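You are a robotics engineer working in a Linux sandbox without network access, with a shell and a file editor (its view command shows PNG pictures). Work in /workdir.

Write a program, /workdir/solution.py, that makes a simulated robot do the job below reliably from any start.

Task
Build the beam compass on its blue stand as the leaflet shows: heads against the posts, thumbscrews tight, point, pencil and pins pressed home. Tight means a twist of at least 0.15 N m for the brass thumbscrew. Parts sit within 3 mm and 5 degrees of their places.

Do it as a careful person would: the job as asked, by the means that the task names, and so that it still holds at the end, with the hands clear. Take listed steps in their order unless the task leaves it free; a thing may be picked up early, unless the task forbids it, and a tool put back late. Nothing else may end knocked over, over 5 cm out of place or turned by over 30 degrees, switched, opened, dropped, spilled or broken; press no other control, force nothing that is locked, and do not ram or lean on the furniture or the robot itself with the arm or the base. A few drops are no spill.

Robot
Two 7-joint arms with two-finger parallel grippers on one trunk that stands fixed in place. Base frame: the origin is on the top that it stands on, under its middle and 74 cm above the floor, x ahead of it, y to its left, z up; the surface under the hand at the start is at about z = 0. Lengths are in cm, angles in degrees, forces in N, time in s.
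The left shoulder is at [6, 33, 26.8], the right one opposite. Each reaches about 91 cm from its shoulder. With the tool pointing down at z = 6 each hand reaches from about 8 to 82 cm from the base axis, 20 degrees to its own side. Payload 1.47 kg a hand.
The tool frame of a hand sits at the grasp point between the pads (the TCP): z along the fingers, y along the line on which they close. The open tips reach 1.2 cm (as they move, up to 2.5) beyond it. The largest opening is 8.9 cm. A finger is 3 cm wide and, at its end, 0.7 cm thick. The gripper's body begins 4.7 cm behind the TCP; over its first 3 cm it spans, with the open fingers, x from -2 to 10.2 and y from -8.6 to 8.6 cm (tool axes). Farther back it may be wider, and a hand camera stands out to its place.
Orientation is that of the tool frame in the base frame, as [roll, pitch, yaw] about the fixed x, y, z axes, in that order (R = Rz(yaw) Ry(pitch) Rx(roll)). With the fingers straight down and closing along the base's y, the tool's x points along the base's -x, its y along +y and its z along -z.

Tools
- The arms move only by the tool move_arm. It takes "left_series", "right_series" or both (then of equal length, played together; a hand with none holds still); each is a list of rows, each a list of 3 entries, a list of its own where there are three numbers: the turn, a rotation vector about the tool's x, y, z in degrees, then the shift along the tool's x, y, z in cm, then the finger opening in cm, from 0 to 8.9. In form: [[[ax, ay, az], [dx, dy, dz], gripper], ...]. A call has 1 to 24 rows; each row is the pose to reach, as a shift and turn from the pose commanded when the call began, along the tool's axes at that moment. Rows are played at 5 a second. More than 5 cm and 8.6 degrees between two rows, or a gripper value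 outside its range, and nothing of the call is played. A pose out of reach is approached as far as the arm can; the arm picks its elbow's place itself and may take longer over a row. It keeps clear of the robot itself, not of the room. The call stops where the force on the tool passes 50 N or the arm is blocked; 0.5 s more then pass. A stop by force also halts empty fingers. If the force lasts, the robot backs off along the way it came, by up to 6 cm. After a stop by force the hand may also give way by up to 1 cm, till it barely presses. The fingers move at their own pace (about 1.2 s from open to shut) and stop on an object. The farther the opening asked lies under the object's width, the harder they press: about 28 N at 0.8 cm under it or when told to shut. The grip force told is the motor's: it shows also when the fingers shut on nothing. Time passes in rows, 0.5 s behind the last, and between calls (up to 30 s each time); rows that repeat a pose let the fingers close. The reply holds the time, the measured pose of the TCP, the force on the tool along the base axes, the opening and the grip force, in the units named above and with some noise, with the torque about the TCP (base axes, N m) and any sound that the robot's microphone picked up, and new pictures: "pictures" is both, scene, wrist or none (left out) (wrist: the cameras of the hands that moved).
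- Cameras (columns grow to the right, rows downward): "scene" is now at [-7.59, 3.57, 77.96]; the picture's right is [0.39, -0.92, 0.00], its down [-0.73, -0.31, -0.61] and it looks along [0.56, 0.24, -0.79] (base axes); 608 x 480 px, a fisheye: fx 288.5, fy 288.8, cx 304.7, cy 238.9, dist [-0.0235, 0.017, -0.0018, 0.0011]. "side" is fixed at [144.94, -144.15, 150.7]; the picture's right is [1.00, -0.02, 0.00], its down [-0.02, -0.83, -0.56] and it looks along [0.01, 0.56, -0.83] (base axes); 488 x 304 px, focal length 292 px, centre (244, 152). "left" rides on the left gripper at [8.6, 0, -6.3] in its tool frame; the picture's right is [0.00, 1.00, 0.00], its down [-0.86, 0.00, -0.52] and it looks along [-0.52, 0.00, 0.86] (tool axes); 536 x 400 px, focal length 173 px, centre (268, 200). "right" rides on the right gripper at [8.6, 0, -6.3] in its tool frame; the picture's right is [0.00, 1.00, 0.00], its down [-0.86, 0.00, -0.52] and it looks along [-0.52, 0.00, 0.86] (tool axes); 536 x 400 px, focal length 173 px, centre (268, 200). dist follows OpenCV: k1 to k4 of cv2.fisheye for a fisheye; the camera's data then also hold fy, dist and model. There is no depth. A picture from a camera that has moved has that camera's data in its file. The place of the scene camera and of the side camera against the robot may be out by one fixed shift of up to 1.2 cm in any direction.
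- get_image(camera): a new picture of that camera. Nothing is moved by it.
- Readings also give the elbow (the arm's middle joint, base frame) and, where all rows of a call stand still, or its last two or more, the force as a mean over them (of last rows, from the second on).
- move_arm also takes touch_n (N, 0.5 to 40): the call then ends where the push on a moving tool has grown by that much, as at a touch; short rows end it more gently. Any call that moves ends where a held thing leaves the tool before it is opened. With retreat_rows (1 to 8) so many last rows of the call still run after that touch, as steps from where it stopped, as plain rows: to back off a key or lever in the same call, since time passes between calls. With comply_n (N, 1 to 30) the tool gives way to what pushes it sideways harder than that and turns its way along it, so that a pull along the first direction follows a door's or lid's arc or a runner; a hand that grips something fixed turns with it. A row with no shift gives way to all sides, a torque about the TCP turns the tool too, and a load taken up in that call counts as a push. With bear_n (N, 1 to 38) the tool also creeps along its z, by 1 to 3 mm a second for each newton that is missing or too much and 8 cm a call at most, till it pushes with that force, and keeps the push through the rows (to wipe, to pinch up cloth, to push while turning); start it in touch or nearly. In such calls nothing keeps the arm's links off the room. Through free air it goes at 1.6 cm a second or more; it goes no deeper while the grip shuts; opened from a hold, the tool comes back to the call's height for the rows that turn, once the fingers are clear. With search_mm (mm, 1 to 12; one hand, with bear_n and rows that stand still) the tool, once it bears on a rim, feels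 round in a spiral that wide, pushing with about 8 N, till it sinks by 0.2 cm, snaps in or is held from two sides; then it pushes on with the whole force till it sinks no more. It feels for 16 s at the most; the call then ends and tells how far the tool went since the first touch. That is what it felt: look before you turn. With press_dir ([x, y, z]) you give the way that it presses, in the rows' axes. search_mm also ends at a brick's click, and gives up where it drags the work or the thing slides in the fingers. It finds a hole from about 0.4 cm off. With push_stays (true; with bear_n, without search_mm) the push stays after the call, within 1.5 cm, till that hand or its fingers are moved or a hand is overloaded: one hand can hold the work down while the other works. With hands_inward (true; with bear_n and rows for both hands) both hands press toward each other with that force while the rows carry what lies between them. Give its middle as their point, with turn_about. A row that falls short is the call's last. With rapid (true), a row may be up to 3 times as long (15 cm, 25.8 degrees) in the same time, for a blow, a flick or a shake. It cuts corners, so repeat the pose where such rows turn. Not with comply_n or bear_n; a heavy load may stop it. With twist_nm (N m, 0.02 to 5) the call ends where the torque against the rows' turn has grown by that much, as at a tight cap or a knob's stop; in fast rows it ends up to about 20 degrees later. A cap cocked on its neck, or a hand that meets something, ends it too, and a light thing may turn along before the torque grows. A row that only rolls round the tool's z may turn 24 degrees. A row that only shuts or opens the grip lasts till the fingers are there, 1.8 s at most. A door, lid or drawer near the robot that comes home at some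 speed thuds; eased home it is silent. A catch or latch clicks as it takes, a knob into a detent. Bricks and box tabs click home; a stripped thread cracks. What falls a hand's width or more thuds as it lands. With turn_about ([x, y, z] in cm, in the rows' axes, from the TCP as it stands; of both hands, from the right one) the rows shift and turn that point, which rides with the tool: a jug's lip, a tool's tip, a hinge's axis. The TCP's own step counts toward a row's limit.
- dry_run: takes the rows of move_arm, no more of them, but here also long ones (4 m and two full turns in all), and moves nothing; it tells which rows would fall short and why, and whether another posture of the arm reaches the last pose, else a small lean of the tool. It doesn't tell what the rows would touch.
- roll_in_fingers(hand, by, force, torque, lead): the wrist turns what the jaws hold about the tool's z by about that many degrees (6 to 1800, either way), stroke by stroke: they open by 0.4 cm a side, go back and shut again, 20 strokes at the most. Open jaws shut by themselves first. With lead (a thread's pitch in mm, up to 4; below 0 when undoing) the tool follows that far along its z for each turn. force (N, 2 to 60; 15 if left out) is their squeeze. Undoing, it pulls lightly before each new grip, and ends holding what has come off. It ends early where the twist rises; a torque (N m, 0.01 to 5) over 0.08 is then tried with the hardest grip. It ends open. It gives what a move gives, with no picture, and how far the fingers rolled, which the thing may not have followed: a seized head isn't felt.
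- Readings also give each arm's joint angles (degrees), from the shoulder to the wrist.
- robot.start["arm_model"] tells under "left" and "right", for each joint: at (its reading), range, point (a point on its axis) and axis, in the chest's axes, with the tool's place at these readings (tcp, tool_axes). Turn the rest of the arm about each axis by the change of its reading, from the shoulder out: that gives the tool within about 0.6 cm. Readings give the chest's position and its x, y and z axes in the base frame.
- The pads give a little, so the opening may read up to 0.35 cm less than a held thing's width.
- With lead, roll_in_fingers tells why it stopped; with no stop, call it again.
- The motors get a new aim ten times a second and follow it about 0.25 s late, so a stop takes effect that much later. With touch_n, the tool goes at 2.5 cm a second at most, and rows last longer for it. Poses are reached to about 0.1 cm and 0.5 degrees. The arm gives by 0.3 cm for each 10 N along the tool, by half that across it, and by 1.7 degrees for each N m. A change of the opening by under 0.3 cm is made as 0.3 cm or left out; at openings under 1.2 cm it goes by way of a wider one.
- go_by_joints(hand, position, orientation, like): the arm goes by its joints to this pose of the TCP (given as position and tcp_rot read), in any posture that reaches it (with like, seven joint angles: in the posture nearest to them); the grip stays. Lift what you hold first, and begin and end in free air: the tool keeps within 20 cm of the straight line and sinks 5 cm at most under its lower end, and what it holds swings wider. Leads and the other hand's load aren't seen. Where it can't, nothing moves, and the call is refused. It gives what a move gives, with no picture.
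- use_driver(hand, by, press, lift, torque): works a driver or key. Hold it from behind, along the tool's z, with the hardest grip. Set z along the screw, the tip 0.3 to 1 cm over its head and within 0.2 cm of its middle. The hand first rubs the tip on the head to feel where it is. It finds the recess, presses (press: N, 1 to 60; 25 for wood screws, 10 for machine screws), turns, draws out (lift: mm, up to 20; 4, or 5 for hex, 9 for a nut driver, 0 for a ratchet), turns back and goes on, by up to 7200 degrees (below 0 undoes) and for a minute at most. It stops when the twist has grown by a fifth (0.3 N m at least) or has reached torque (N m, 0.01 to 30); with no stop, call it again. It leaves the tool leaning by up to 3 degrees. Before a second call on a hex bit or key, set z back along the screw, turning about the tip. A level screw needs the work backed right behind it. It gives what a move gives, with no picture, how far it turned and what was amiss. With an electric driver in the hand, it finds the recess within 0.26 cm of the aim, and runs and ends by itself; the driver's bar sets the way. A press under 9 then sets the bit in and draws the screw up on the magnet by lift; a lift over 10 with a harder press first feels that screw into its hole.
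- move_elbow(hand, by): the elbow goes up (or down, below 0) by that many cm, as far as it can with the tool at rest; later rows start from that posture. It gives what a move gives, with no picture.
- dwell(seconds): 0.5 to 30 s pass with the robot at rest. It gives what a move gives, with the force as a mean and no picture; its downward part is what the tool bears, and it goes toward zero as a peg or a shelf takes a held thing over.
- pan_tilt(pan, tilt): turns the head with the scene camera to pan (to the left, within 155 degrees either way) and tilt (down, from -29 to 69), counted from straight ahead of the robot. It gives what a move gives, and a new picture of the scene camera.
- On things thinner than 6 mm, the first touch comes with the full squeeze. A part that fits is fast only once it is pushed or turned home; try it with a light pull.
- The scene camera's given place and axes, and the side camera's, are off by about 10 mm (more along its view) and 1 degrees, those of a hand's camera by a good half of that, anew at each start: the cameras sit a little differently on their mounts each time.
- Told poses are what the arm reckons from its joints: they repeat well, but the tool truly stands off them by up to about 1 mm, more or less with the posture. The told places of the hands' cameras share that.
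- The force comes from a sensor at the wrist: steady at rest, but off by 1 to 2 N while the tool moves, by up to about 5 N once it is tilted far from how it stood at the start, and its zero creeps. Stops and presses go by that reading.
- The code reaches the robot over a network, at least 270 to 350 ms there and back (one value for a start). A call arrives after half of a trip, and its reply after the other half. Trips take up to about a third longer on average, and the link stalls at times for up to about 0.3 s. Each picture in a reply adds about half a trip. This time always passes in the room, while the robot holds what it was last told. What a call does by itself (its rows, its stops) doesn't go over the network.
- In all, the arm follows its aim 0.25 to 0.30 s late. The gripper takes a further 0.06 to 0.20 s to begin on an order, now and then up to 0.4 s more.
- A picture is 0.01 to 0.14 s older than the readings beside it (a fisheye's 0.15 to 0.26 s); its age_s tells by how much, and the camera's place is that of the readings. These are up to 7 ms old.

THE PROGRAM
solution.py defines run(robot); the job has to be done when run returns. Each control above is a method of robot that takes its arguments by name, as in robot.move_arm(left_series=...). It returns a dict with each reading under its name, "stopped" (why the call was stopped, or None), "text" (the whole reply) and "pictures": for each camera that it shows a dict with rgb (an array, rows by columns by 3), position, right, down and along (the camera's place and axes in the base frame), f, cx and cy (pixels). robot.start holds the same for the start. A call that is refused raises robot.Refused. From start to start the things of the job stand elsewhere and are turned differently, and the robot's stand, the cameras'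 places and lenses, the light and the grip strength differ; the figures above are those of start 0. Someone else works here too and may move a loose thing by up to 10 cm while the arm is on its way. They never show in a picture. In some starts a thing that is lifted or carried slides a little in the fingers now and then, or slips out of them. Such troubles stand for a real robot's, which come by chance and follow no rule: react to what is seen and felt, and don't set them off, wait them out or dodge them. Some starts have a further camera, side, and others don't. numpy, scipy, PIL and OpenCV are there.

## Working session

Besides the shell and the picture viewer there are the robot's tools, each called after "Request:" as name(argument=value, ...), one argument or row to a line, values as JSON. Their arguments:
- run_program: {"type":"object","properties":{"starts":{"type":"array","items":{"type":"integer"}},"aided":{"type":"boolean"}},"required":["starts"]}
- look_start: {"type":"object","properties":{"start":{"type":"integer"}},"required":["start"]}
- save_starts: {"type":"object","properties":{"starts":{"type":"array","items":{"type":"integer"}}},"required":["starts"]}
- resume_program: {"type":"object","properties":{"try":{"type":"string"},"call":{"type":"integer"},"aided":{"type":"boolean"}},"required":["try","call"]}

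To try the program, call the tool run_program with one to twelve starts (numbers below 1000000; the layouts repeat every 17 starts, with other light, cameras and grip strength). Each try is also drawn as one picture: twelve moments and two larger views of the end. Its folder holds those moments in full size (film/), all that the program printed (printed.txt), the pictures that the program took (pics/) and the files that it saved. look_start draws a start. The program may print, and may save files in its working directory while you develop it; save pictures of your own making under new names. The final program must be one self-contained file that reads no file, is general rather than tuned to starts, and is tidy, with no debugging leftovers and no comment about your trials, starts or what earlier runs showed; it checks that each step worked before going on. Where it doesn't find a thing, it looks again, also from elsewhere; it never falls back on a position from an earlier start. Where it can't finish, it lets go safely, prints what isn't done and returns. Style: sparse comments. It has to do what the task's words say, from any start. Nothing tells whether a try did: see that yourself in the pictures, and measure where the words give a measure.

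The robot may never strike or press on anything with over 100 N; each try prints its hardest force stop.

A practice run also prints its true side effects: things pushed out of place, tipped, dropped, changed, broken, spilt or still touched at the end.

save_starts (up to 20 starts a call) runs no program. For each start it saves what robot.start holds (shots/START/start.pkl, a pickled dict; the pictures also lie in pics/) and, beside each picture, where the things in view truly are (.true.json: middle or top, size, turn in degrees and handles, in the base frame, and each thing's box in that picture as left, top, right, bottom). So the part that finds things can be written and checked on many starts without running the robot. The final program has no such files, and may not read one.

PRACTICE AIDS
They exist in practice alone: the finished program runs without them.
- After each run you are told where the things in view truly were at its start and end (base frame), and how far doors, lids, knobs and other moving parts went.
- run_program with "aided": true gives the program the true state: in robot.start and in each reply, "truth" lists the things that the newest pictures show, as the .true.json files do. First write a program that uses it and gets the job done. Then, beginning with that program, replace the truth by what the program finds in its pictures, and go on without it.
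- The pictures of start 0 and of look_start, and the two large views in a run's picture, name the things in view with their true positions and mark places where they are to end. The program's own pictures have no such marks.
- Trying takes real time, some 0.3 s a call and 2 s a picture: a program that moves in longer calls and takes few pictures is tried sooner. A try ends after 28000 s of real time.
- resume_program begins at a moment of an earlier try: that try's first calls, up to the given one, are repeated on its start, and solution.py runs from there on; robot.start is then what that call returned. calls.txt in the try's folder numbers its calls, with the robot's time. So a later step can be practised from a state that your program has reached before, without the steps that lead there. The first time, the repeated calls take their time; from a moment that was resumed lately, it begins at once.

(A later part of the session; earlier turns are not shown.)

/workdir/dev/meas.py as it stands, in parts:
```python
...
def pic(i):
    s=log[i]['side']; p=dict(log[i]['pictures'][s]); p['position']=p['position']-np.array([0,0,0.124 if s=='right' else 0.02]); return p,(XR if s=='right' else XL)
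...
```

View /workdir/v/a.png

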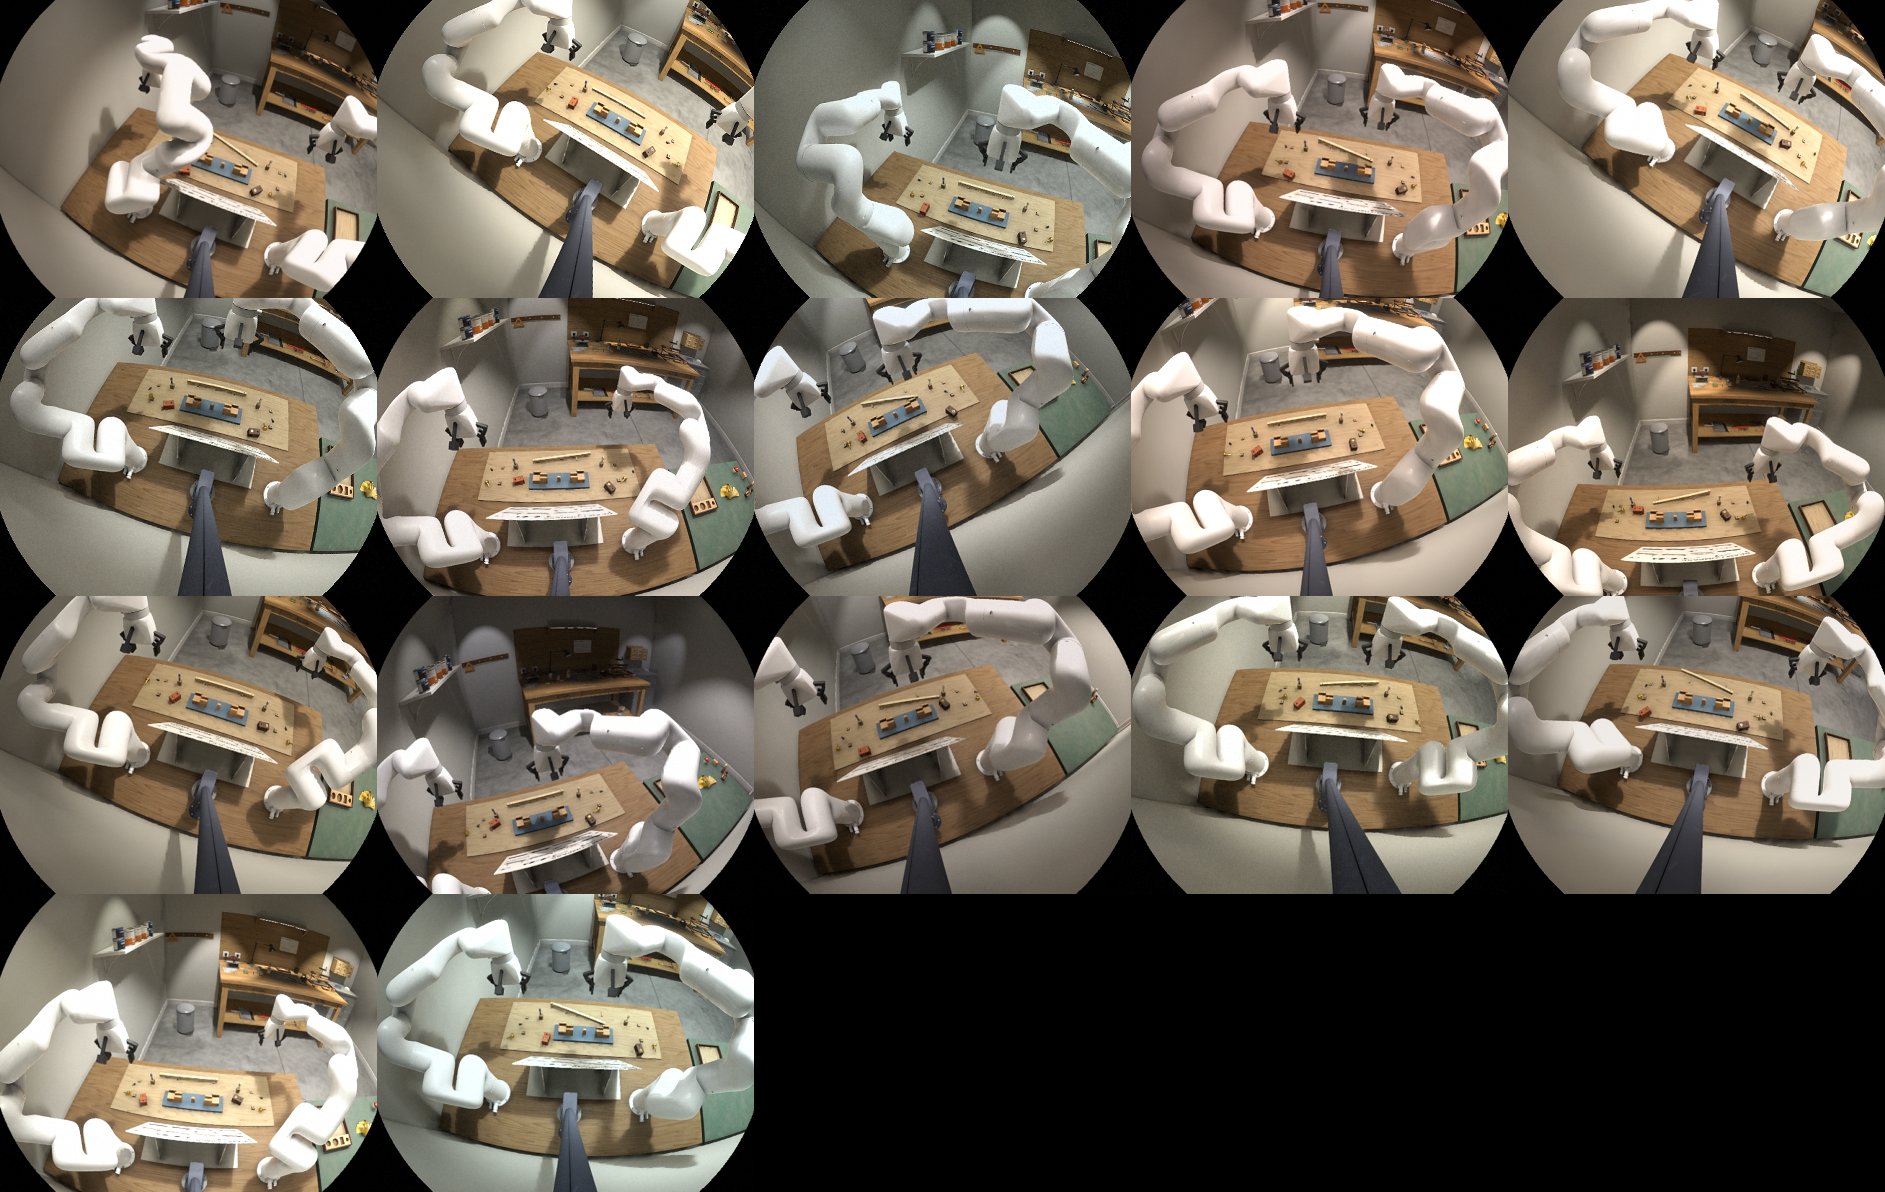

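View /workdir/v/b.png

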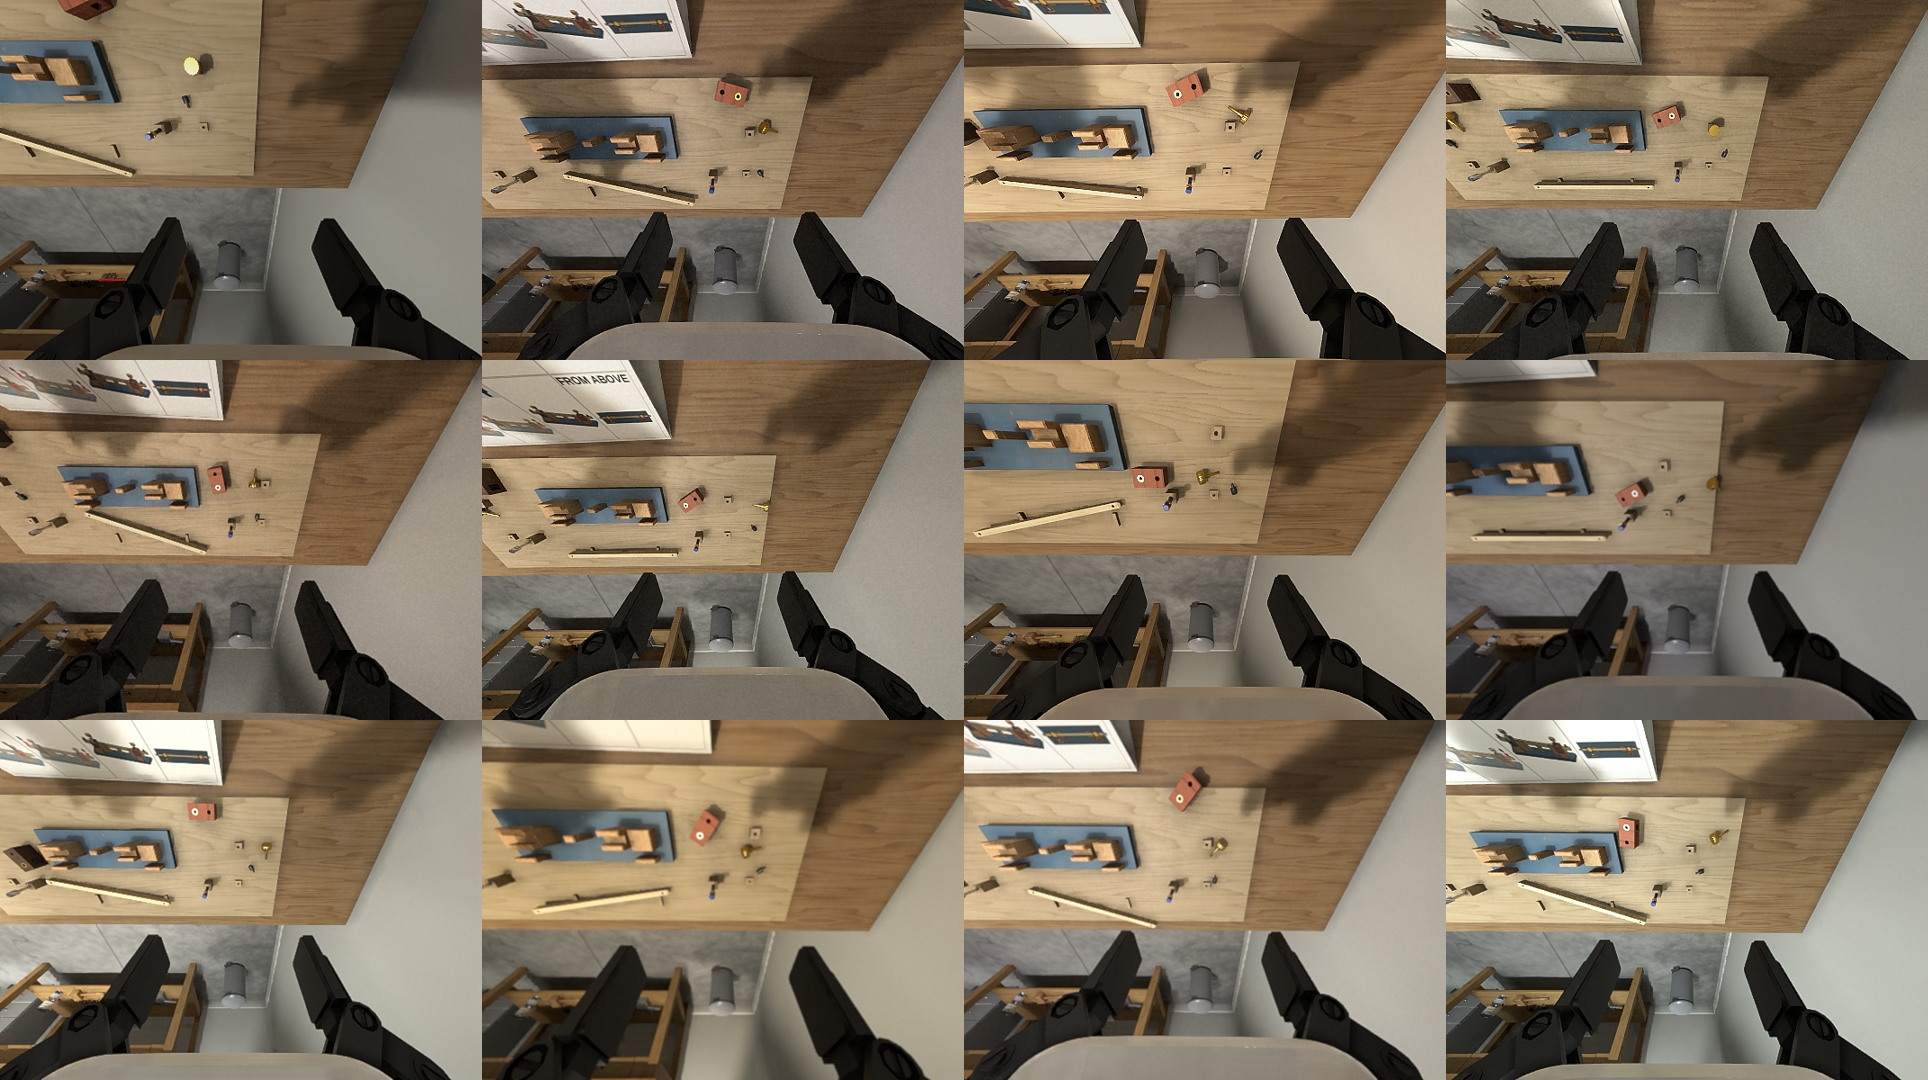

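```bash
cd /workdir/dev && python3 - <<'E'
import pickle,numpy as np
from scipy.spatial.transform import Rotation as Rot
np.set_printoptions(suppress=True,precision=3,linewidth=200)
def zero(m):
    P=np.array(m['point'],float);A=np.array(m['axis'],float);A/=np.linalg.norm(A,axis=1)[:,None];t=np.array(m['tcp']);T=np.array(m['tool_axes'])
    return P,A,t,T
def fk(m,q,tr):
    P,A,t,T=zero(m); T=T.T if tr else T
    R=np.eye(3);p=np.zeros(3);pts=[];ax=[]
    for i in range(7):
        pts.append(R@P[i]+p); ax.append(R@A[i])
        r=Rot.from_rotvec(A[i]*(q[i]-m['at'][i]),degrees=True).as_matrix()
        p=p+R@(P[i]-r@P[i]);R=R@r
    return R@t+p+[0,0,26.8],R@T,np.array(pts)+[0,0,26.8],np.array(ax)
st=pickle.load(open('../shots/2/start.pkl','rb'))
log=pickle.load(open('../runs/004_start2/log.pkl','rb'))
for s in ('left','right'):
    print(fk(st['arm_model'][s],np.zeros(7),1))
for r in log[::5]:
    s=r['side'];p,R,pts,_=fk(st['arm_model'][s],r[s+'_joint angles'],1)
    print(p-r[s+'_position'],(Rot.from_matrix(R).inv()*Rot.from_euler('xyz',r[s+'_tcp_rot'],degrees=True)).as_rotvec(degrees=True),pts[3]-r[s+'_elbow'])
for k in range(17):
    st=pickle.load(open(f'../shots/{k}/start.pkl','rb')); print(k,st['left_joint angles'],st['right_joint angles'])
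from meas import *
p,x=pic(58)
E
cd ..; python3 - <<'E'
import pickle,numpy as np
for k,uv in [(0,[(388,208),(474,0),(283,195),(293,0)]),(9,[(430,217),(535,30)])]:
    p=pickle.load(open(f'shots/{k}/start.pkl','rb'))['pictures']['left']
    for u,v in uv:
        d=p['along']+p['right']*(u-268)/p['f']+p['down']*(v-200)/p['f']; print(p['position']-d*p['position'][2]/d[2])
p=pickle.load(open(f'shots/0/start.pkl','rb'))['pictures']['left']
for u,v in [(312,210),(298,322)]:
        d=p['along']+p['right']*(u-268)/p['f']+p['down']*(v-200)/p['f']; print(p['position']-d*(p['position'][2]+74)/d[2])
E
```

```text
(array([ -4.101,  33.006, 115.036]), array([[-1., -0.,  0.],
       [ 0., -1., -0.],
       [ 0., -0.,  1.]]), array([[  6.   ,  33.   ,  26.8  ],
       [  6.   ,  33.   ,  26.8  ],
       [  5.997,  33.001,  56.103],
       [ 11.251,  33.001,  56.103],
       [  3.497,  32.998,  90.352],
       [  3.497,  32.998,  90.352],
       [ -4.102,  33.002, 100.056]]), array([[ 0.,  0., -1.],
       [-0.,  1.,  0.],
       [ 0.,  0., -1.],
       [-0.,  1.,  0.],
       [ 0.,  0., -1.],
       [ 0.,  1.,  0.],
       [-0.,  0., -1.]]))
(array([ -4.115, -33.011, 115.033]), array([[-1.,  0., -0.],
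       [-0., -1., -0.],
       [-0., -0.,  1.]]), array([[  6.   , -33.   ,  26.8  ],
       [  6.   , -33.   ,  26.8  ],
       [  5.999, -32.999,  56.104],
       [ 11.247, -33.   ,  56.104],
       [  3.495, -33.   ,  90.354],
       [  3.495, -33.   ,  90.354],
       [ -4.106, -33.007, 100.053]]), array([[ 0.,  0.,  1.],
       [-0.,  1.,  0.],
       [-0., -0.,  1.],
       [-0.,  1.,  0.],
       [-0., -0.,  1.],
       [-0.,  1.,  0.],
       [-0., -0.,  1.]]))
[-0.073  0.021  0.01 ] [ 0.019 -0.001 -0.027] [-0.05   0.028 -0.034]
[0.026 0.002 0.028] [-0.005  0.033  0.041] [-0.029 -0.035  0.022]
[-0.012 -0.021 -0.005] [0.039 0.061 0.021] [ 0.003  0.06  -0.044]
[0.005 0.015 0.028] [-0.055  0.016 -0.019] [ 0.045  0.037 -0.025]
[ 0.025  0.    -0.017] [ 0.011 -0.03  -0.114] [-0.029  0.042 -0.021]
[0.026 0.029 0.036] [-0.04   0.091  0.052] [0.019 0.    0.042]
[0.032 0.    0.054] [ 0.026  0.131 -0.01 ] [ 0.033  0.024 -0.02 ]
[ 0.     0.02  -0.012] [ 0.01  -0.041  0.06 ] [ 0.006 -0.017  0.01 ]
[ 0.004 -0.003  0.033] [-0.04   0.037 -0.071] [-0.006  0.02   0.069]
[0.013 0.008 0.029] [-0.036  0.083  0.   ] [ 0.028  0.027 -0.068]
[ 0.016  0.008 -0.019] [ 0.091 -0.005 -0.021] [0.05  0.008 0.013]
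[-0.021 -0.015 -0.03 ] [-0.078 -0.089  0.065] [0.068 0.037 0.041]
[ 0.077 -0.033  0.034] [ 0.026  0.071 -0.018] [ 0.    -0.031 -0.015]
[-0.034  0.023  0.001] [-0.048  0.016  0.112] [-0.026  0.003 -0.025]
0 [63.0, 55.7, -111.9, 108.1, 50.4, 96.7, 125.6] [56.8, -31.4, -45.4, 125.5, -22.3, 78.5, -159.4]
1 [67.0, -52.7, -48.6, 129.3, -36.6, 91.4, -148.4] [77.1, -46.4, -55.1, 123.3, -36.4, 88.1, -146.1]
2 [-11.9, -12.5, -9.3, 117.4, -2.0, 74.9, 159.6] [42.9, 2.3, 4.5, 91.4, -0.2, 86.3, -132.6]
3 [63.6, -40.8, -38.9, 133.5, -24.5, 81.2, -143.9] [6.0, 5.2, 22.7, 105.7, -2.1, 69.5, -150.6]
4 [45.4, -34.0, -35.0, 134.9, -19.4, 74.9, -159.5] [27.5, 2.2, 7.5, 108.5, -0.3, 69.3, -144.9]
5 [66.5, -42.9, -41.9, 124.7, -27.1, 89.9, -146.7] [30.9, 9.7, 9.9, 83.2, -1.7, 87.2, -139.2]
6 [54.8, -46.0, -30.0, 125.0, -21.3, 96.5, -149.6] [-37.8, 38.4, 54.5, 81.0, -31.4, 76.5, -162.0]
7 [82.6, -45.6, -44.7, 121.6, -30.4, 93.8, -134.3] [48.9, -15.3, -10.8, 122.9, -3.0, 72.2, -140.7]
8 [56.6, -45.1, -32.5, 129.4, -22.3, 90.8, -148.0] [30.7, 1.2, 3.8, 95.9, -0.1, 83.0, -145.6]
9 [73.5, -26.5, -64.8, 120.2, -24.9, 73.3, -161.2] [80.8, -52.0, -58.7, 127.5, -42.4, 87.1, -141.9]
10 [72.4, -61.5, -39.3, 126.2, -35.1, 105.5, -139.5] [-40.0, 40.8, 59.0, 80.7, -35.0, 77.9, -160.3]
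11 [83.6, -49.4, -56.7, 123.6, -39.4, 89.2, -140.5] [44.7, -8.4, -15.6, 116.2, -2.4, 72.0, -150.0]
12 [85.6, -50.5, -44.8, 121.5, -33.3, 97.8, -131.7] [46.3, -16.7, -9.0, 121.5, -2.7, 75.0, -141.6]
13 [72.2, -26.6, -42.9, 124.7, -18.2, 76.2, -143.0] [82.7, -23.1, -50.3, 121.0, -18.3, 75.0, -140.2]
14 [34.4, -32.6, -30.0, 130.0, -15.8, 79.3, -168.6] [83.7, -52.9, -55.7, 121.6, -41.3, 93.9, -141.1]
15 [57.5, -50.1, -31.4, 126.7, -23.9, 98.3, -147.3] [-36.2, 37.0, 51.5, 81.1, -29.1, 75.7, -163.2]
16 [81.1, -46.8, -45.8, 126.4, -31.7, 90.2, -134.1] [47.7, -17.0, -10.0, 115.8, -2.9, 80.9, -141.4]
[64.67511151 74.01334949  0.        ]
[29.41775029 73.49158577  0.        ]
[60.9970704  47.97996524  0.        ]
[29.40433099 47.98542948  0.        ]
[64.45678927 72.30039599  0.        ]
[32.38938859 71.27715022  0.        ]
[116.1489794   78.06908259 -74.        ]
[291.04918545  82.97085847 -74.        ]
```

```bash
cd /workdir/dev && cat > kin0.py <<'E'
import math, pickle, time
import numpy as np
import cv2
from scipy.spatial.transform import Rotation
X, Y, Z = np.eye(3)
def rot(axis, deg):
    x, y, z = axis
    c, s = math.cos(math.radians(deg)), math.sin(math.radians(deg)); t = 1 - c
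    return np.array([[c + x*x*t, x*y*t - z*s, x*z*t + y*s], [x*y*t + z*s, c + y*y*t, y*z*t - x*s], [x*z*t - y*s, y*z*t + x*s, c + z*z*t]])
def rotvec(R): return np.degrees(cv2.Rodrigues(np.ascontiguousarray(R))[0].ravel())
def down(yaw, tilt=0., roll=0.):
    """tool z down, camera side (tool x) toward azimuth yaw; tilt raises the camera side"""
    return rot(Z, yaw) @ np.diag([1., -1., -1.]) @ rot(Y, tilt) @ rot(X, roll)
class Chain:
    def __init__(s, m, chest):
        s.at = np.array(m['at']); s.lo, s.hi = np.array(m['range']).T
        s.P = np.array(m['point']) + chest; A = np.array(m['axis']); s.A = A / np.linalg.norm(A, axis=1)[:, None]
        s.t = np.array(m['tcp']) + chest; s.T = Rotation.from_matrix(np.array(m['tool_axes']).T).as_matrix()
        s.spin = np.sign(s.fk(np.zeros(7))[3][0, 2])
    def fk(s, q):
        R, p = np.eye(3), np.zeros(3); pts, ax = np.empty((7, 3)), np.empty((7, 3))
        for i in range(7):
            pts[i] = R @ s.P[i] + p; ax[i] = R @ s.A[i]
            R = R @ rot(s.A[i], q[i] - s.at[i]); p = pts[i] - R @ s.P[i]
        return R @ s.t + p, R @ s.T, pts, ax
    def ik(s, p, R, q, free=(0, 1, 3, 4, 5, 6)):
        q = np.array(q, float); free = list(free)
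        for _ in range(40):
            t, T, pts, ax = s.fk(q)
            e = np.r_[p - t, 20 * np.radians(Rotation.from_matrix(R @ T.T).as_rotvec(degrees=True))]
            if e @ e < 1e-4:
                q[::2] = (q[::2] + 180) % 360 - 180
                return q
            J = np.vstack([np.cross(ax, t - pts).T, 20 * ax.T])[:, free]
            d = np.degrees(J.T @ np.linalg.solve(J @ J.T + .5 * np.eye(6), e))
            q[free] += d * min(1, 30 / abs(d).max())
    def postures(s, p, R):
        out = []
        w = p - 24.7 * R[:, 2] - s.P[0]; az = s.spin * math.degrees(math.atan2(w[1], w[0]))
        for j3 in (0, -25, 25, -50, 50):
            for j5, j6 in ((0, 70), (90, 80), (-90, 80), (0, -40)):
                q = np.array([az - j3, 10, j3, 110, j5, j6, 0.])
                T = s.fk(q)[1]; q[6] = s.spin * math.degrees(math.atan2(R[:, 0] @ T[:, 1], R[:, 0] @ T[:, 0]))
                q = s.ik(p, R, q)
                if q is not None and (q > s.lo).all() and (q < s.hi).all() and not any(abs(q - o).max() < 2 for o in out): out.append(q)
        return out
class Arm:
    def __init__(s, robot, side):
        s.robot, s.side = robot, side; s.g = 8.9
        s.chain = Chain(robot.start['arm_model'][side], np.array(robot.start['chest position']))
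        s.read(robot.start)
    def read(s, r):
        s.r = r; s.p = np.array(r[s.side + '_position'], float)
        s.R = Rotation.from_euler('xyz', r[s.side + '_tcp_rot'], degrees=True).as_matrix(); s.q = np.array(r[s.side + '_joint angles'])
        s.f = np.array(r[s.side + '_contact_force']); s.w = r[s.side + '_width']
        for l in r['text'].split('\n'):
            if 'leant' in l or 'reach' in l: print('  !!', l)
        return r
    def go(s, p=None, R=None, g=None, step=4.0, astep=8.0, hold=0, **kw):
        p = s.p if p is None else np.array(p, float); R = s.R if R is None else R
        if g is not None: s.g = g
        while True:
            d = s.R.T @ (p - s.p); w = Rotation.from_matrix(s.R.T @ R).as_rotvec(degrees=True)
            n = max(1, math.ceil(np.linalg.norm(d) / step), math.ceil(np.linalg.norm(w) / astep)); m = min(n, 24 - hold)
            rows = [[(w * k / n).tolist(), (d * k / n).tolist(), s.g] for k in range(1, m + 1)]
            k2 = dict(kw)
            if m == n: rows += [rows[-1]] * hold
            else: k2.pop('pictures', None)
            r = s.read(s.robot.move_arm(**{s.side + '_series': rows}, **k2))
            if r['stopped']: print('  stopped', r['stopped'])
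            if r['stopped'] or m == n: return r
    def jump(s, p, R):
        p = np.array(p, float); qs = s.chain.postures(p, R)
        q = min(qs, key=lambda q: abs(q[2]) + .3 * abs(q[4]) + 5 * np.maximum(0, 30 - np.minimum(q - s.chain.lo, s.chain.hi - q)).sum() + (100 if q[5] < 10 else 0))
        t0, q0 = s.r['time'], s.q
        r = s.read(s.robot.go_by_joints(hand=s.side, position=p.tolist(), orientation=Rotation.from_matrix(R).as_euler('xyz', degrees=True).tolist(), like=q.tolist()))
        print('jump', s.side, q0, '->', q.round(), 'got', s.q, 'err', (s.p - p).round(2), 'dt', round(r['time'] - t0, 1), r['text'].split('\n')[0])
        return r
E
cat > ex3.py <<'E'
def run(robot):
    np.set_printoptions(suppress=True, precision=2, linewidth=200)
    log = []
    L, R = Arm(robot, 'left'), Arm(robot, 'right')
    def keep(a, r, tag):
        r['tag'] = tag; r['side'] = a.side; log.append(r); print(len(log) - 1, tag, a.p, a.q, a.w, a.f)
    r = L.jump([45, 35, 30], down(0)); print(r['text'])
    R.jump([45, -30, 30], down(0))
    for a, sy in ((R, -1), (L, 1)):
        a.go([42, 5 + sy * 25, 18], down(0, -15))
        for g in (8.9, 6, 3, 1.2, 0): keep(a, a.go(g=g, hold=6, pictures='wrist'), 'fingers')
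        for yaw in (60, 120, 0, -60, -120, 0): keep(a, a.go([42, 5 + sy * 25, 18], down(yaw), hold=1, pictures='wrist'), 'yaw')
        a.go([32, 5 + sy * 8, 18], down(-sy*0))
        a.go([31, 5 + sy * 8, 6], down(0)); 
        for g in (0, 1.2, 2.4, 3.5):
            a.go([31, 5 + sy * 8, 4.2], down(0), g=g, hold=5)
            r = a.go([31, 5 + sy * 8, 2], step=.1, touch_n=2); print('touch', g, a.w, a.p, a.f)
            if g == 0: print(r['text'])
        a.go([31, 5 + sy * 8, 20]); a.go([45, sy * 32, 28], down(0))
    R.jump([45, -6, 22], down(0))
    L.jump([45, 6, 22], down(-90, 90) if False else down(90, 0))if False else None
    L.jump([45, 12, 24], down(-90, 60))
    for yaw, g in ((0, 8.9), (0, 3), (0, 0), (-90, 0)):
        R.go([45, -8, 17], down(yaw), g=g, hold=6)
        L.read(robot.get_image(camera='left')) if False else None
        keep(L, L.go(hold=1, pictures='wrist'), 'hand')
    L.jump([45, 35, 28], down(0))
    R.jump([39, -14, 22], down(90, 90)); keep(R, R.go(hold=1, pictures='both'), 'hor')
    keep(R, R.go([39, -13, 13], down(90, 90), hold=1, pictures='both'), 'hor')
    pickle.dump(log, open('log.pkl', 'wb'))
E
cat kin0.py ex3.py > ../solution.py; python3 - <<'E'
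import sys; sys.path.insert(0,'/workdir/dev')
from kin0 import *
np.set_printoptions(suppress=True, precision=0, linewidth=200)
st=pickle.load(open('/workdir/shots/2/start.pkl','rb'))
for s,sy in (('right',-1),('left',1)):
    c=Chain(st['arm_model'][s],np.array(st['chest position']))
    print(down(90,90).round(2))
    for p,R in [([45,sy*30,30],down(0)),([39,sy*17,10],down(-sy*90,90)),([39,sy*17,10],down(-sy*60,90)),([39,sy*17,10],down(-sy*120,90)),([39,sy*17,10],down(-sy*150,90)),([38.5,sy*31,7],down(-sy*90,74)),([38.5,sy*31,7],down(-sy*150,74)),([38.5,sy*31,7],down(-sy*50,74)),([45,sy*12,24],down(-sy*90,60))]:
        t=time.time(); qs=c.postures(np.array(p,float),R); print(s,p,R[:,2].round(2).tolist(),round(time.time()-t,2))
        for q in qs:
            if abs(q[2])<30: print('   ',q,c.fk(q)[2][3],c.fk(q)[2][5])
E
```

```text
[[ 0.  1.  0.]
 [ 0. -0.  1.]
 [ 1.  0. -0.]]
right [45, -30, 30] [0.0, 0.0, -1.0] 0.02
    [  4. -17.   0. 123.   0.  74.   4.] [  2. -33.  56.] [ 37. -31.  55.]
    [ 33. -19. -25. 122.  -8.  75.  12.] [  3. -38.  56.] [ 38. -32.  55.]
    [-25. -19.  25. 122.   8.  75.  -3.] [  2. -29.  56.] [ 37. -30.  55.]
    [ -16.   14.   25.   89.  174.  -78. -170.] [ 18. -34.  54.] [ 52. -29.  55.]
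right [39, -17, 10] [0.0, 1.0, -0.0] 0.03
    [ -15.   29.    0.  140.   75.   93. -170.] [ 24. -38.  50.] [ 38. -42.  17.]
    [ -15.   60.    0.  124. -105.  -89.   -3.] [ 33. -40.  37.] [ 39. -42.   2.]
    [  10.   33.  -25.  140.   81.  105. -172.] [ 26. -32.  49.] [ 38. -42.  18.]
    [ -41.   32.   25.  141.   68.   81. -167.] [ 22. -44.  49.] [ 37. -42.  17.]
    [ -42.   66.   25.  121. -122.  -68.    8.] [ 29. -51.  35.] [ 40. -42.   2.]
right [39, -17, 10] [0.5, 0.87, -0.0] 0.03
    [-55.  69.  25. 151. -89. -62. -35.] [ 24. -56.  33.] [ 23. -36.   4.]
right [39, -17, 10] [-0.5, 0.87, -0.0] 0.03
    [  -9.   41.    0.  116.   54.  104. -161.] [ 29. -36.  46.] [ 49. -40.  17.]
    [  14.   45.  -25.  114.   62.  117. -168.] [ 30. -29.  44.] [ 50. -39.  17.]
    [ -32.   44.   25.  118.   44.   93. -153.] [ 27. -44.  45.] [ 48. -40.  17.]
    [ -24.   73.   25.   90. -141.  -88.   30.] [ 34. -43.  31.] [ 55. -36.   3.]
right [39, -17, 10] [-0.87, 0.5, -0.0] 0.03
    [   1.   53.    0.   91.   37.  120. -159.] [ 33. -32.  40.] [ 59. -32.  17.]
    [  21.   57.  -25.   89.   47.  131. -170.] [ 32. -25.  39.] [ 60. -30.  17.]
    [ -19.   56.   25.   93.   26.  112. -147.] [ 32. -40.  39.] [ 58. -33.  16.]
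right [38.5, -31, 7] [0.0, 0.96, -0.28] 0.02
    [ -33.   27.    0.  135.   54.   85. -164.] [ 21. -43.  51.] [ 36. -53.  21.]
    [ -35.   56.    0.  113. -127.  -80.    9.] [ 28. -49.  39.] [ 40. -57.   7.]
    [  -8.   29.  -25.  133.   60.   94. -169.] [ 24. -38.  50.] [ 37. -53.  21.]
    [ -58.   29.   25.  136.   47.   76. -158.] [ 18. -47.  50.] [ 36. -53.  21.]
    [ -57.   61.   25.  110. -144.  -68.   25.] [ 23. -55.  37.] [ 42. -57.   7.]
right [38.5, -31, 7] [-0.83, 0.48, -0.28] 0.02
    [ -11.   46.    0.   97.   19.  109. -168.] [ 30. -38.  44.] [ 56. -43.  21.]
    [ -33.   49.   25.   98.    8.  106. -156.] [ 28. -45.  42.] [ 56. -45.  20.]
right [38.5, -31, 7] [0.62, 0.74, -0.28] 0.03
    [ -38.   12.    0.  161.   90.   74. -174.] [ 15. -40.  54.] [ 24. -47.  21.]
    [-49.  50.   0. 151. -93. -72. -21.] [ 23. -52.  42.] [ 20. -49.   7.]
    [ -12.   14.  -25.  161.   92.   79. -174.] [ 17. -38.  54.] [ 24. -47.  21.]
    [ -64.   14.   25.  161.   88.   68. -174.] [ 13. -42.  54.] [ 24. -47.  21.]
    [ -83.   56.   25.  149. -107.  -46.  -15.] [ 11. -60.  39.] [ 20. -49.   7.]
right [45, -12, 24] [0.0, 0.87, -0.5] 0.03
    [   3.   -7.    0.  137.   68.   69. -126.] [  8. -33.  57.] [ 39. -31.  40.]
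    [  -4.   22.    0.  116. -114.  -71.   45.] [ 22. -34.  52.] [ 50. -36.  32.]
    [  29.   -7.  -25.  137.   66.   66. -124.] [  8. -35.  56.] [ 39. -31.  40.]
    [  18.   24.  -25.  117. -107.  -78.   41.] [ 22. -30.  52.] [ 50. -36.  31.]
    [ -23.   -7.   25.  137.   70.   72. -126.] [  8. -31.  56.] [ 39. -31.  40.]
    [ -25.   24.   25.  115. -121.  -64.   50.] [ 22. -38.  52.] [ 51. -36.  32.]
[[ 0.  1.  0.]
 [ 0. -0.  1.]
 [ 1.  0. -0.]]
left [45, 30, 30] [0.0, 0.0, -1.0] 0.02
    [  4. -17.   0. 123.  -0.  74.   4.] [ 2. 33. 56.] [37. 31. 55.]
    [ 33. -19. -25. 122.  -8.  75.  12.] [ 3. 38. 56.] [38. 32. 55.]
    [-25. -19.  25. 122.   8.  75.  -3.] [ 2. 29. 56.] [37. 30. 55.]
    [ -16.   14.   25.   89.  174.  -78. -170.] [18. 34. 54.] [52. 29. 55.]
left [39, 17, 10] [0.0, -1.0, -0.0] 0.03
    [ -15.   29.    0.  140.   75.   93. -170.] [24. 38. 50.] [38. 42. 17.]
    [ -15.   60.    0.  124. -105.  -89.   -3.] [33. 40. 37.] [39. 42.  2.]
    [  10.   33.  -25.  140.   81.  105. -172.] [26. 32. 49.] [38. 42. 18.]
    [ -41.   32.   25.  141.   68.   81. -167.] [22. 44. 49.] [37. 42. 17.]
    [ -42.   66.   25.  121. -122.  -68.    8.] [29. 51. 35.] [40. 42.  2.]
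left [39, 17, 10] [0.5, -0.87, -0.0] 0.03
    [-55.  69.  25. 151. -89. -62. -35.] [24. 56. 33.] [23. 36.  4.]
left [39, 17, 10] [-0.5, -0.87, -0.0] 0.03
    [  -9.   41.    0.  116.   54.  104. -161.] [29. 36. 46.] [49. 40. 17.]
    [  14.   44.  -25.  115.   62.  117. -168.] [30. 29. 44.] [50. 39. 17.]
    [ -32.   44.   25.  118.   44.   93. -153.] [27. 44. 45.] [48. 40. 17.]
    [ -24.   73.   25.   90. -141.  -88.   30.] [34. 43. 31.] [55. 36.  3.]
left [39, 17, 10] [-0.87, -0.5, -0.0] 0.03
    [   1.   53.    0.   91.   37.  120. -159.] [33. 32. 40.] [59. 32. 17.]
    [  21.   57.  -25.   89.   47.  131. -170.] [32. 25. 39.] [60. 30. 17.]
    [ -19.   56.   25.   93.   26.  112. -147.] [32. 40. 39.] [58. 33. 16.]
left [38.5, 31, 7] [0.0, -0.96, -0.28] 0.02
    [ -33.   26.    0.  135.   54.   85. -164.] [21. 43. 51.] [36. 53. 21.]
    [ -35.   56.    0.  113. -127.  -80.    9.] [28. 49. 39.] [40. 57.  7.]
    [  -8.   29.  -25.  133.   60.   94. -169.] [24. 38. 50.] [37. 53. 21.]
    [ -58.   29.   25.  136.   47.   76. -158.] [18. 47. 50.] [36. 53. 21.]
    [ -57.   61.   25.  110. -144.  -68.   25.] [23. 55. 37.] [42. 57.  7.]
left [38.5, 31, 7] [-0.83, -0.48, -0.28] 0.02
    [ -11.   46.    0.   97.   19.  109. -168.] [30. 38. 44.] [56. 43. 21.]
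    [ -33.   49.   25.   98.    8.  106. -156.] [28. 45. 42.] [56. 45. 20.]
left [38.5, 31, 7] [0.62, -0.74, -0.28] 0.03
    [ -38.   12.    0.  161.   90.   74. -174.] [15. 40. 54.] [24. 47. 21.]
    [-49.  50.   0. 151. -93. -72. -21.] [23. 52. 42.] [20. 49.  7.]
    [ -12.   14.  -25.  162.   92.   79. -174.] [17. 38. 54.] [24. 47. 21.]
    [ -64.   14.   25.  162.   88.   68. -174.] [13. 42. 54.] [24. 47. 21.]
    [ -83.   56.   25.  149. -107.  -46.  -15.] [11. 60. 39.] [20. 49.  7.]
left [45, 12, 24] [0.0, -0.87, -0.5] 0.02
    [   3.   -7.    0.  137.   68.   69. -126.] [ 8. 33. 57.] [39. 31. 40.]
    [  -4.   22.    0.  116. -114.  -71.   45.] [22. 34. 52.] [50. 36. 32.]
    [  29.   -8.  -25.  138.   66.   66. -124.] [ 8. 35. 56.] [39. 31. 40.]
    [  18.   24.  -25.  117. -107.  -78.   41.] [22. 30. 52.] [50. 36. 31.]
    [ -23.   -7.   25.  137.   70.   72. -126.] [ 8. 31. 56.] [39. 31. 40.]
    [ -25.   24.   25.  115. -121.  -64.   50.] [22. 38. 52.] [51. 36. 32.]
```

```bash
cd /workdir/dev && sed -i 's/down(90, 90)); keep/down(120, 90)); keep/; s/\[39, -13, 13\], down(90, 90)/[40, -13, 13], down(120, 90)/' ex3.py && cat kin0.py ex3.py > ../solution.py
```

```text
(no output)
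```

Request:
run_program(
  starts=[2],
  aided=true,
)

```text
start 2: the program ran to its end; ended at 177 s after 64 calls; force stops 0; side effects: none; picture: runs/005_start2/film.png
truly, at the start (base frame, cm): compass beam middle [54.0, 5.0, 2.7], turned 90.0 degrees; dark sliding head middle [31.6, -18.9, 2.7], turned 110.0 degrees; red sliding head middle [31.0, 30.6, 2.7], turned 92.0 degrees; brass thumbscrew middle [33.7, -33.5, 1.7], turned 166.0 degrees; steel centre point middle [48.5, -18.0, 4.9], turned 90.0 degrees; black stop pin middle [41.4, -32.3, 1.5], turned -144.0 degrees; brass thumbscrew middle [37.3, 41.5, 1.7], turned 75.0 degrees; blue pencil stub middle [48.6, 28.0, 4.9], turned 90.0 degrees; black stop pin middle [47.6, 42.3, 1.5], turned -176.0 degrees; compass stand middle [39.5, 5.0, 4.6], turned 90.0 degrees; compass leaflet middle [17.0, -1.1, 13.3], turned 91.0 degrees; compass board middle [44.5, 5.0, 2.2], turned 90.0 degrees
truly, at the end (base frame, cm): compass beam middle [54.0, 5.0, 2.7], turned 90.0 degrees; dark sliding head middle [31.6, -18.9, 2.7], turned 110.0 degrees; red sliding head middle [31.0, 30.6, 2.7], turned 92.0 degrees; brass thumbscrew middle [33.7, -33.5, 1.7], turned 166.0 degrees; steel centre point middle [48.6, -18.0, 4.9], turned 90.0 degrees; brass thumbscrew middle [37.3, 41.5, 1.7], turned 75.0 degrees; blue pencil stub middle [48.6, 28.0, 4.9], turned 90.0 degrees; compass stand middle [39.5, 5.0, 4.6], turned 90.0 degrees; compass board middle [44.5, 5.0, 2.2], turned 90.0 degrees; compass leaflet middle [17.0, -0.4, 13.3], turned 90.0 degrees
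1.0, 0.0, 0.0], [0.0, 1.0, 0.0], [0.0, 0.0, 1.0]]
head pan, tilt: [24.2, 40.3]
stopped in row 11 (left hand): the force on the tool changed by as much as was asked; the commanded pose now lies on the row's line, as far along as the tool got
  stopped stopped in row 10 (left hand): the force on the tool changed by as much as was asked; the commanded pose now lies on the row's line, as far along as the tool got
touch 1.2 1.2 [31.01 13.01  3.45] [ 0.  -0.1  0.4]
  stopped stopped in row 10 (left hand): the force on the tool changed by as much as was asked; the commanded pose now lies on the row's line, as far along as the tool got
touch 2.4 2.4 [31.04 12.95  3.47] [-0.1  0.1  0.6]
  stopped stopped in row 10 (left hand): the force on the tool changed by as much as was asked; the commanded pose now lies on the row's line, as far along as the tool got
touch 3.5 3.48 [30.96 13.    3.4 ] [0.1 0.  0.6]
jump right [  4.3 -16.7  -2.6 125.5  -0.7  71.2   2.3] -> [ 35.   1.   0. 117.   0.  62.  35.] got [ 27.7   1.4   6.9 116.6  -0.2  62.   34.8] err [ 0.08 -0.12  0.11] dt 67.7 time: 141.6
jump left [  3.7 -16.8  -2.1 125.7  -0.5  71.1   1.9] -> [   3.   -7.    0.  137.   68.   69. -126.] got [   8.8   -6.9   -5.3  137.4   67.8   68.  -125.5] err [-0.02 -0.06  0.  ] dt 6.2 time: 145.3
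22 hand [44.98 11.98 23.98] [   8.8   -6.9   -5.3  137.5   67.8   68.  -125.4] 3.48 [ 1.5 -0.3  1.1]
23 hand [44.98 11.98 23.98] [   8.8   -6.9   -5.3  137.5   67.8   68.  -125.4] 3.48 [ 1.5 -0.2  1.1]
24 hand [44.98 11.98 23.98] [   8.8   -6.9   -5.3  137.5   67.8   68.  -125.4] 3.48 [ 1.3 -0.3  1.1]
25 hand [44.98 11.98 23.98] [   8.8   -6.9   -5.3  137.5   67.8   68.  -125.4] 3.48 [ 1.4 -0.1  1.1]
jump left [   8.8   -6.9   -5.3  137.5   67.8   68.  -125.4] -> [ -3. -17.   0. 126.  -0.  71.  -3.] got [ -4.4 -16.8   1.2 125.6   0.4  71.3  -3.1] err [ 0.01  0.04 -0.03] dt 3.7 time: 166.8
jump right [ 27.9   2.7   4.8 123.9  -0.4  53.4 122.9] -> [  -6.   22.    0.  122.   60.  110. -150.] got [  -7.9   22.3    2.3  122.1   59.2  109.3 -149.7] err [-0.01 -0.01  0.03] dt 11.4 time: 173.2
26 hor [ 38.99 -14.    22.03] [  -7.9   22.3    2.3  122.1   59.2  109.3 -149.7] 0.0 [-0.2 -0.4 -0.7]
27 hor [ 39.97 -13.01  12.97] [  -6.8   36.7    3.4  117.1   58.1  102.9 -156.6] 0.0 [ 0.  -0.5 -0.5]
```

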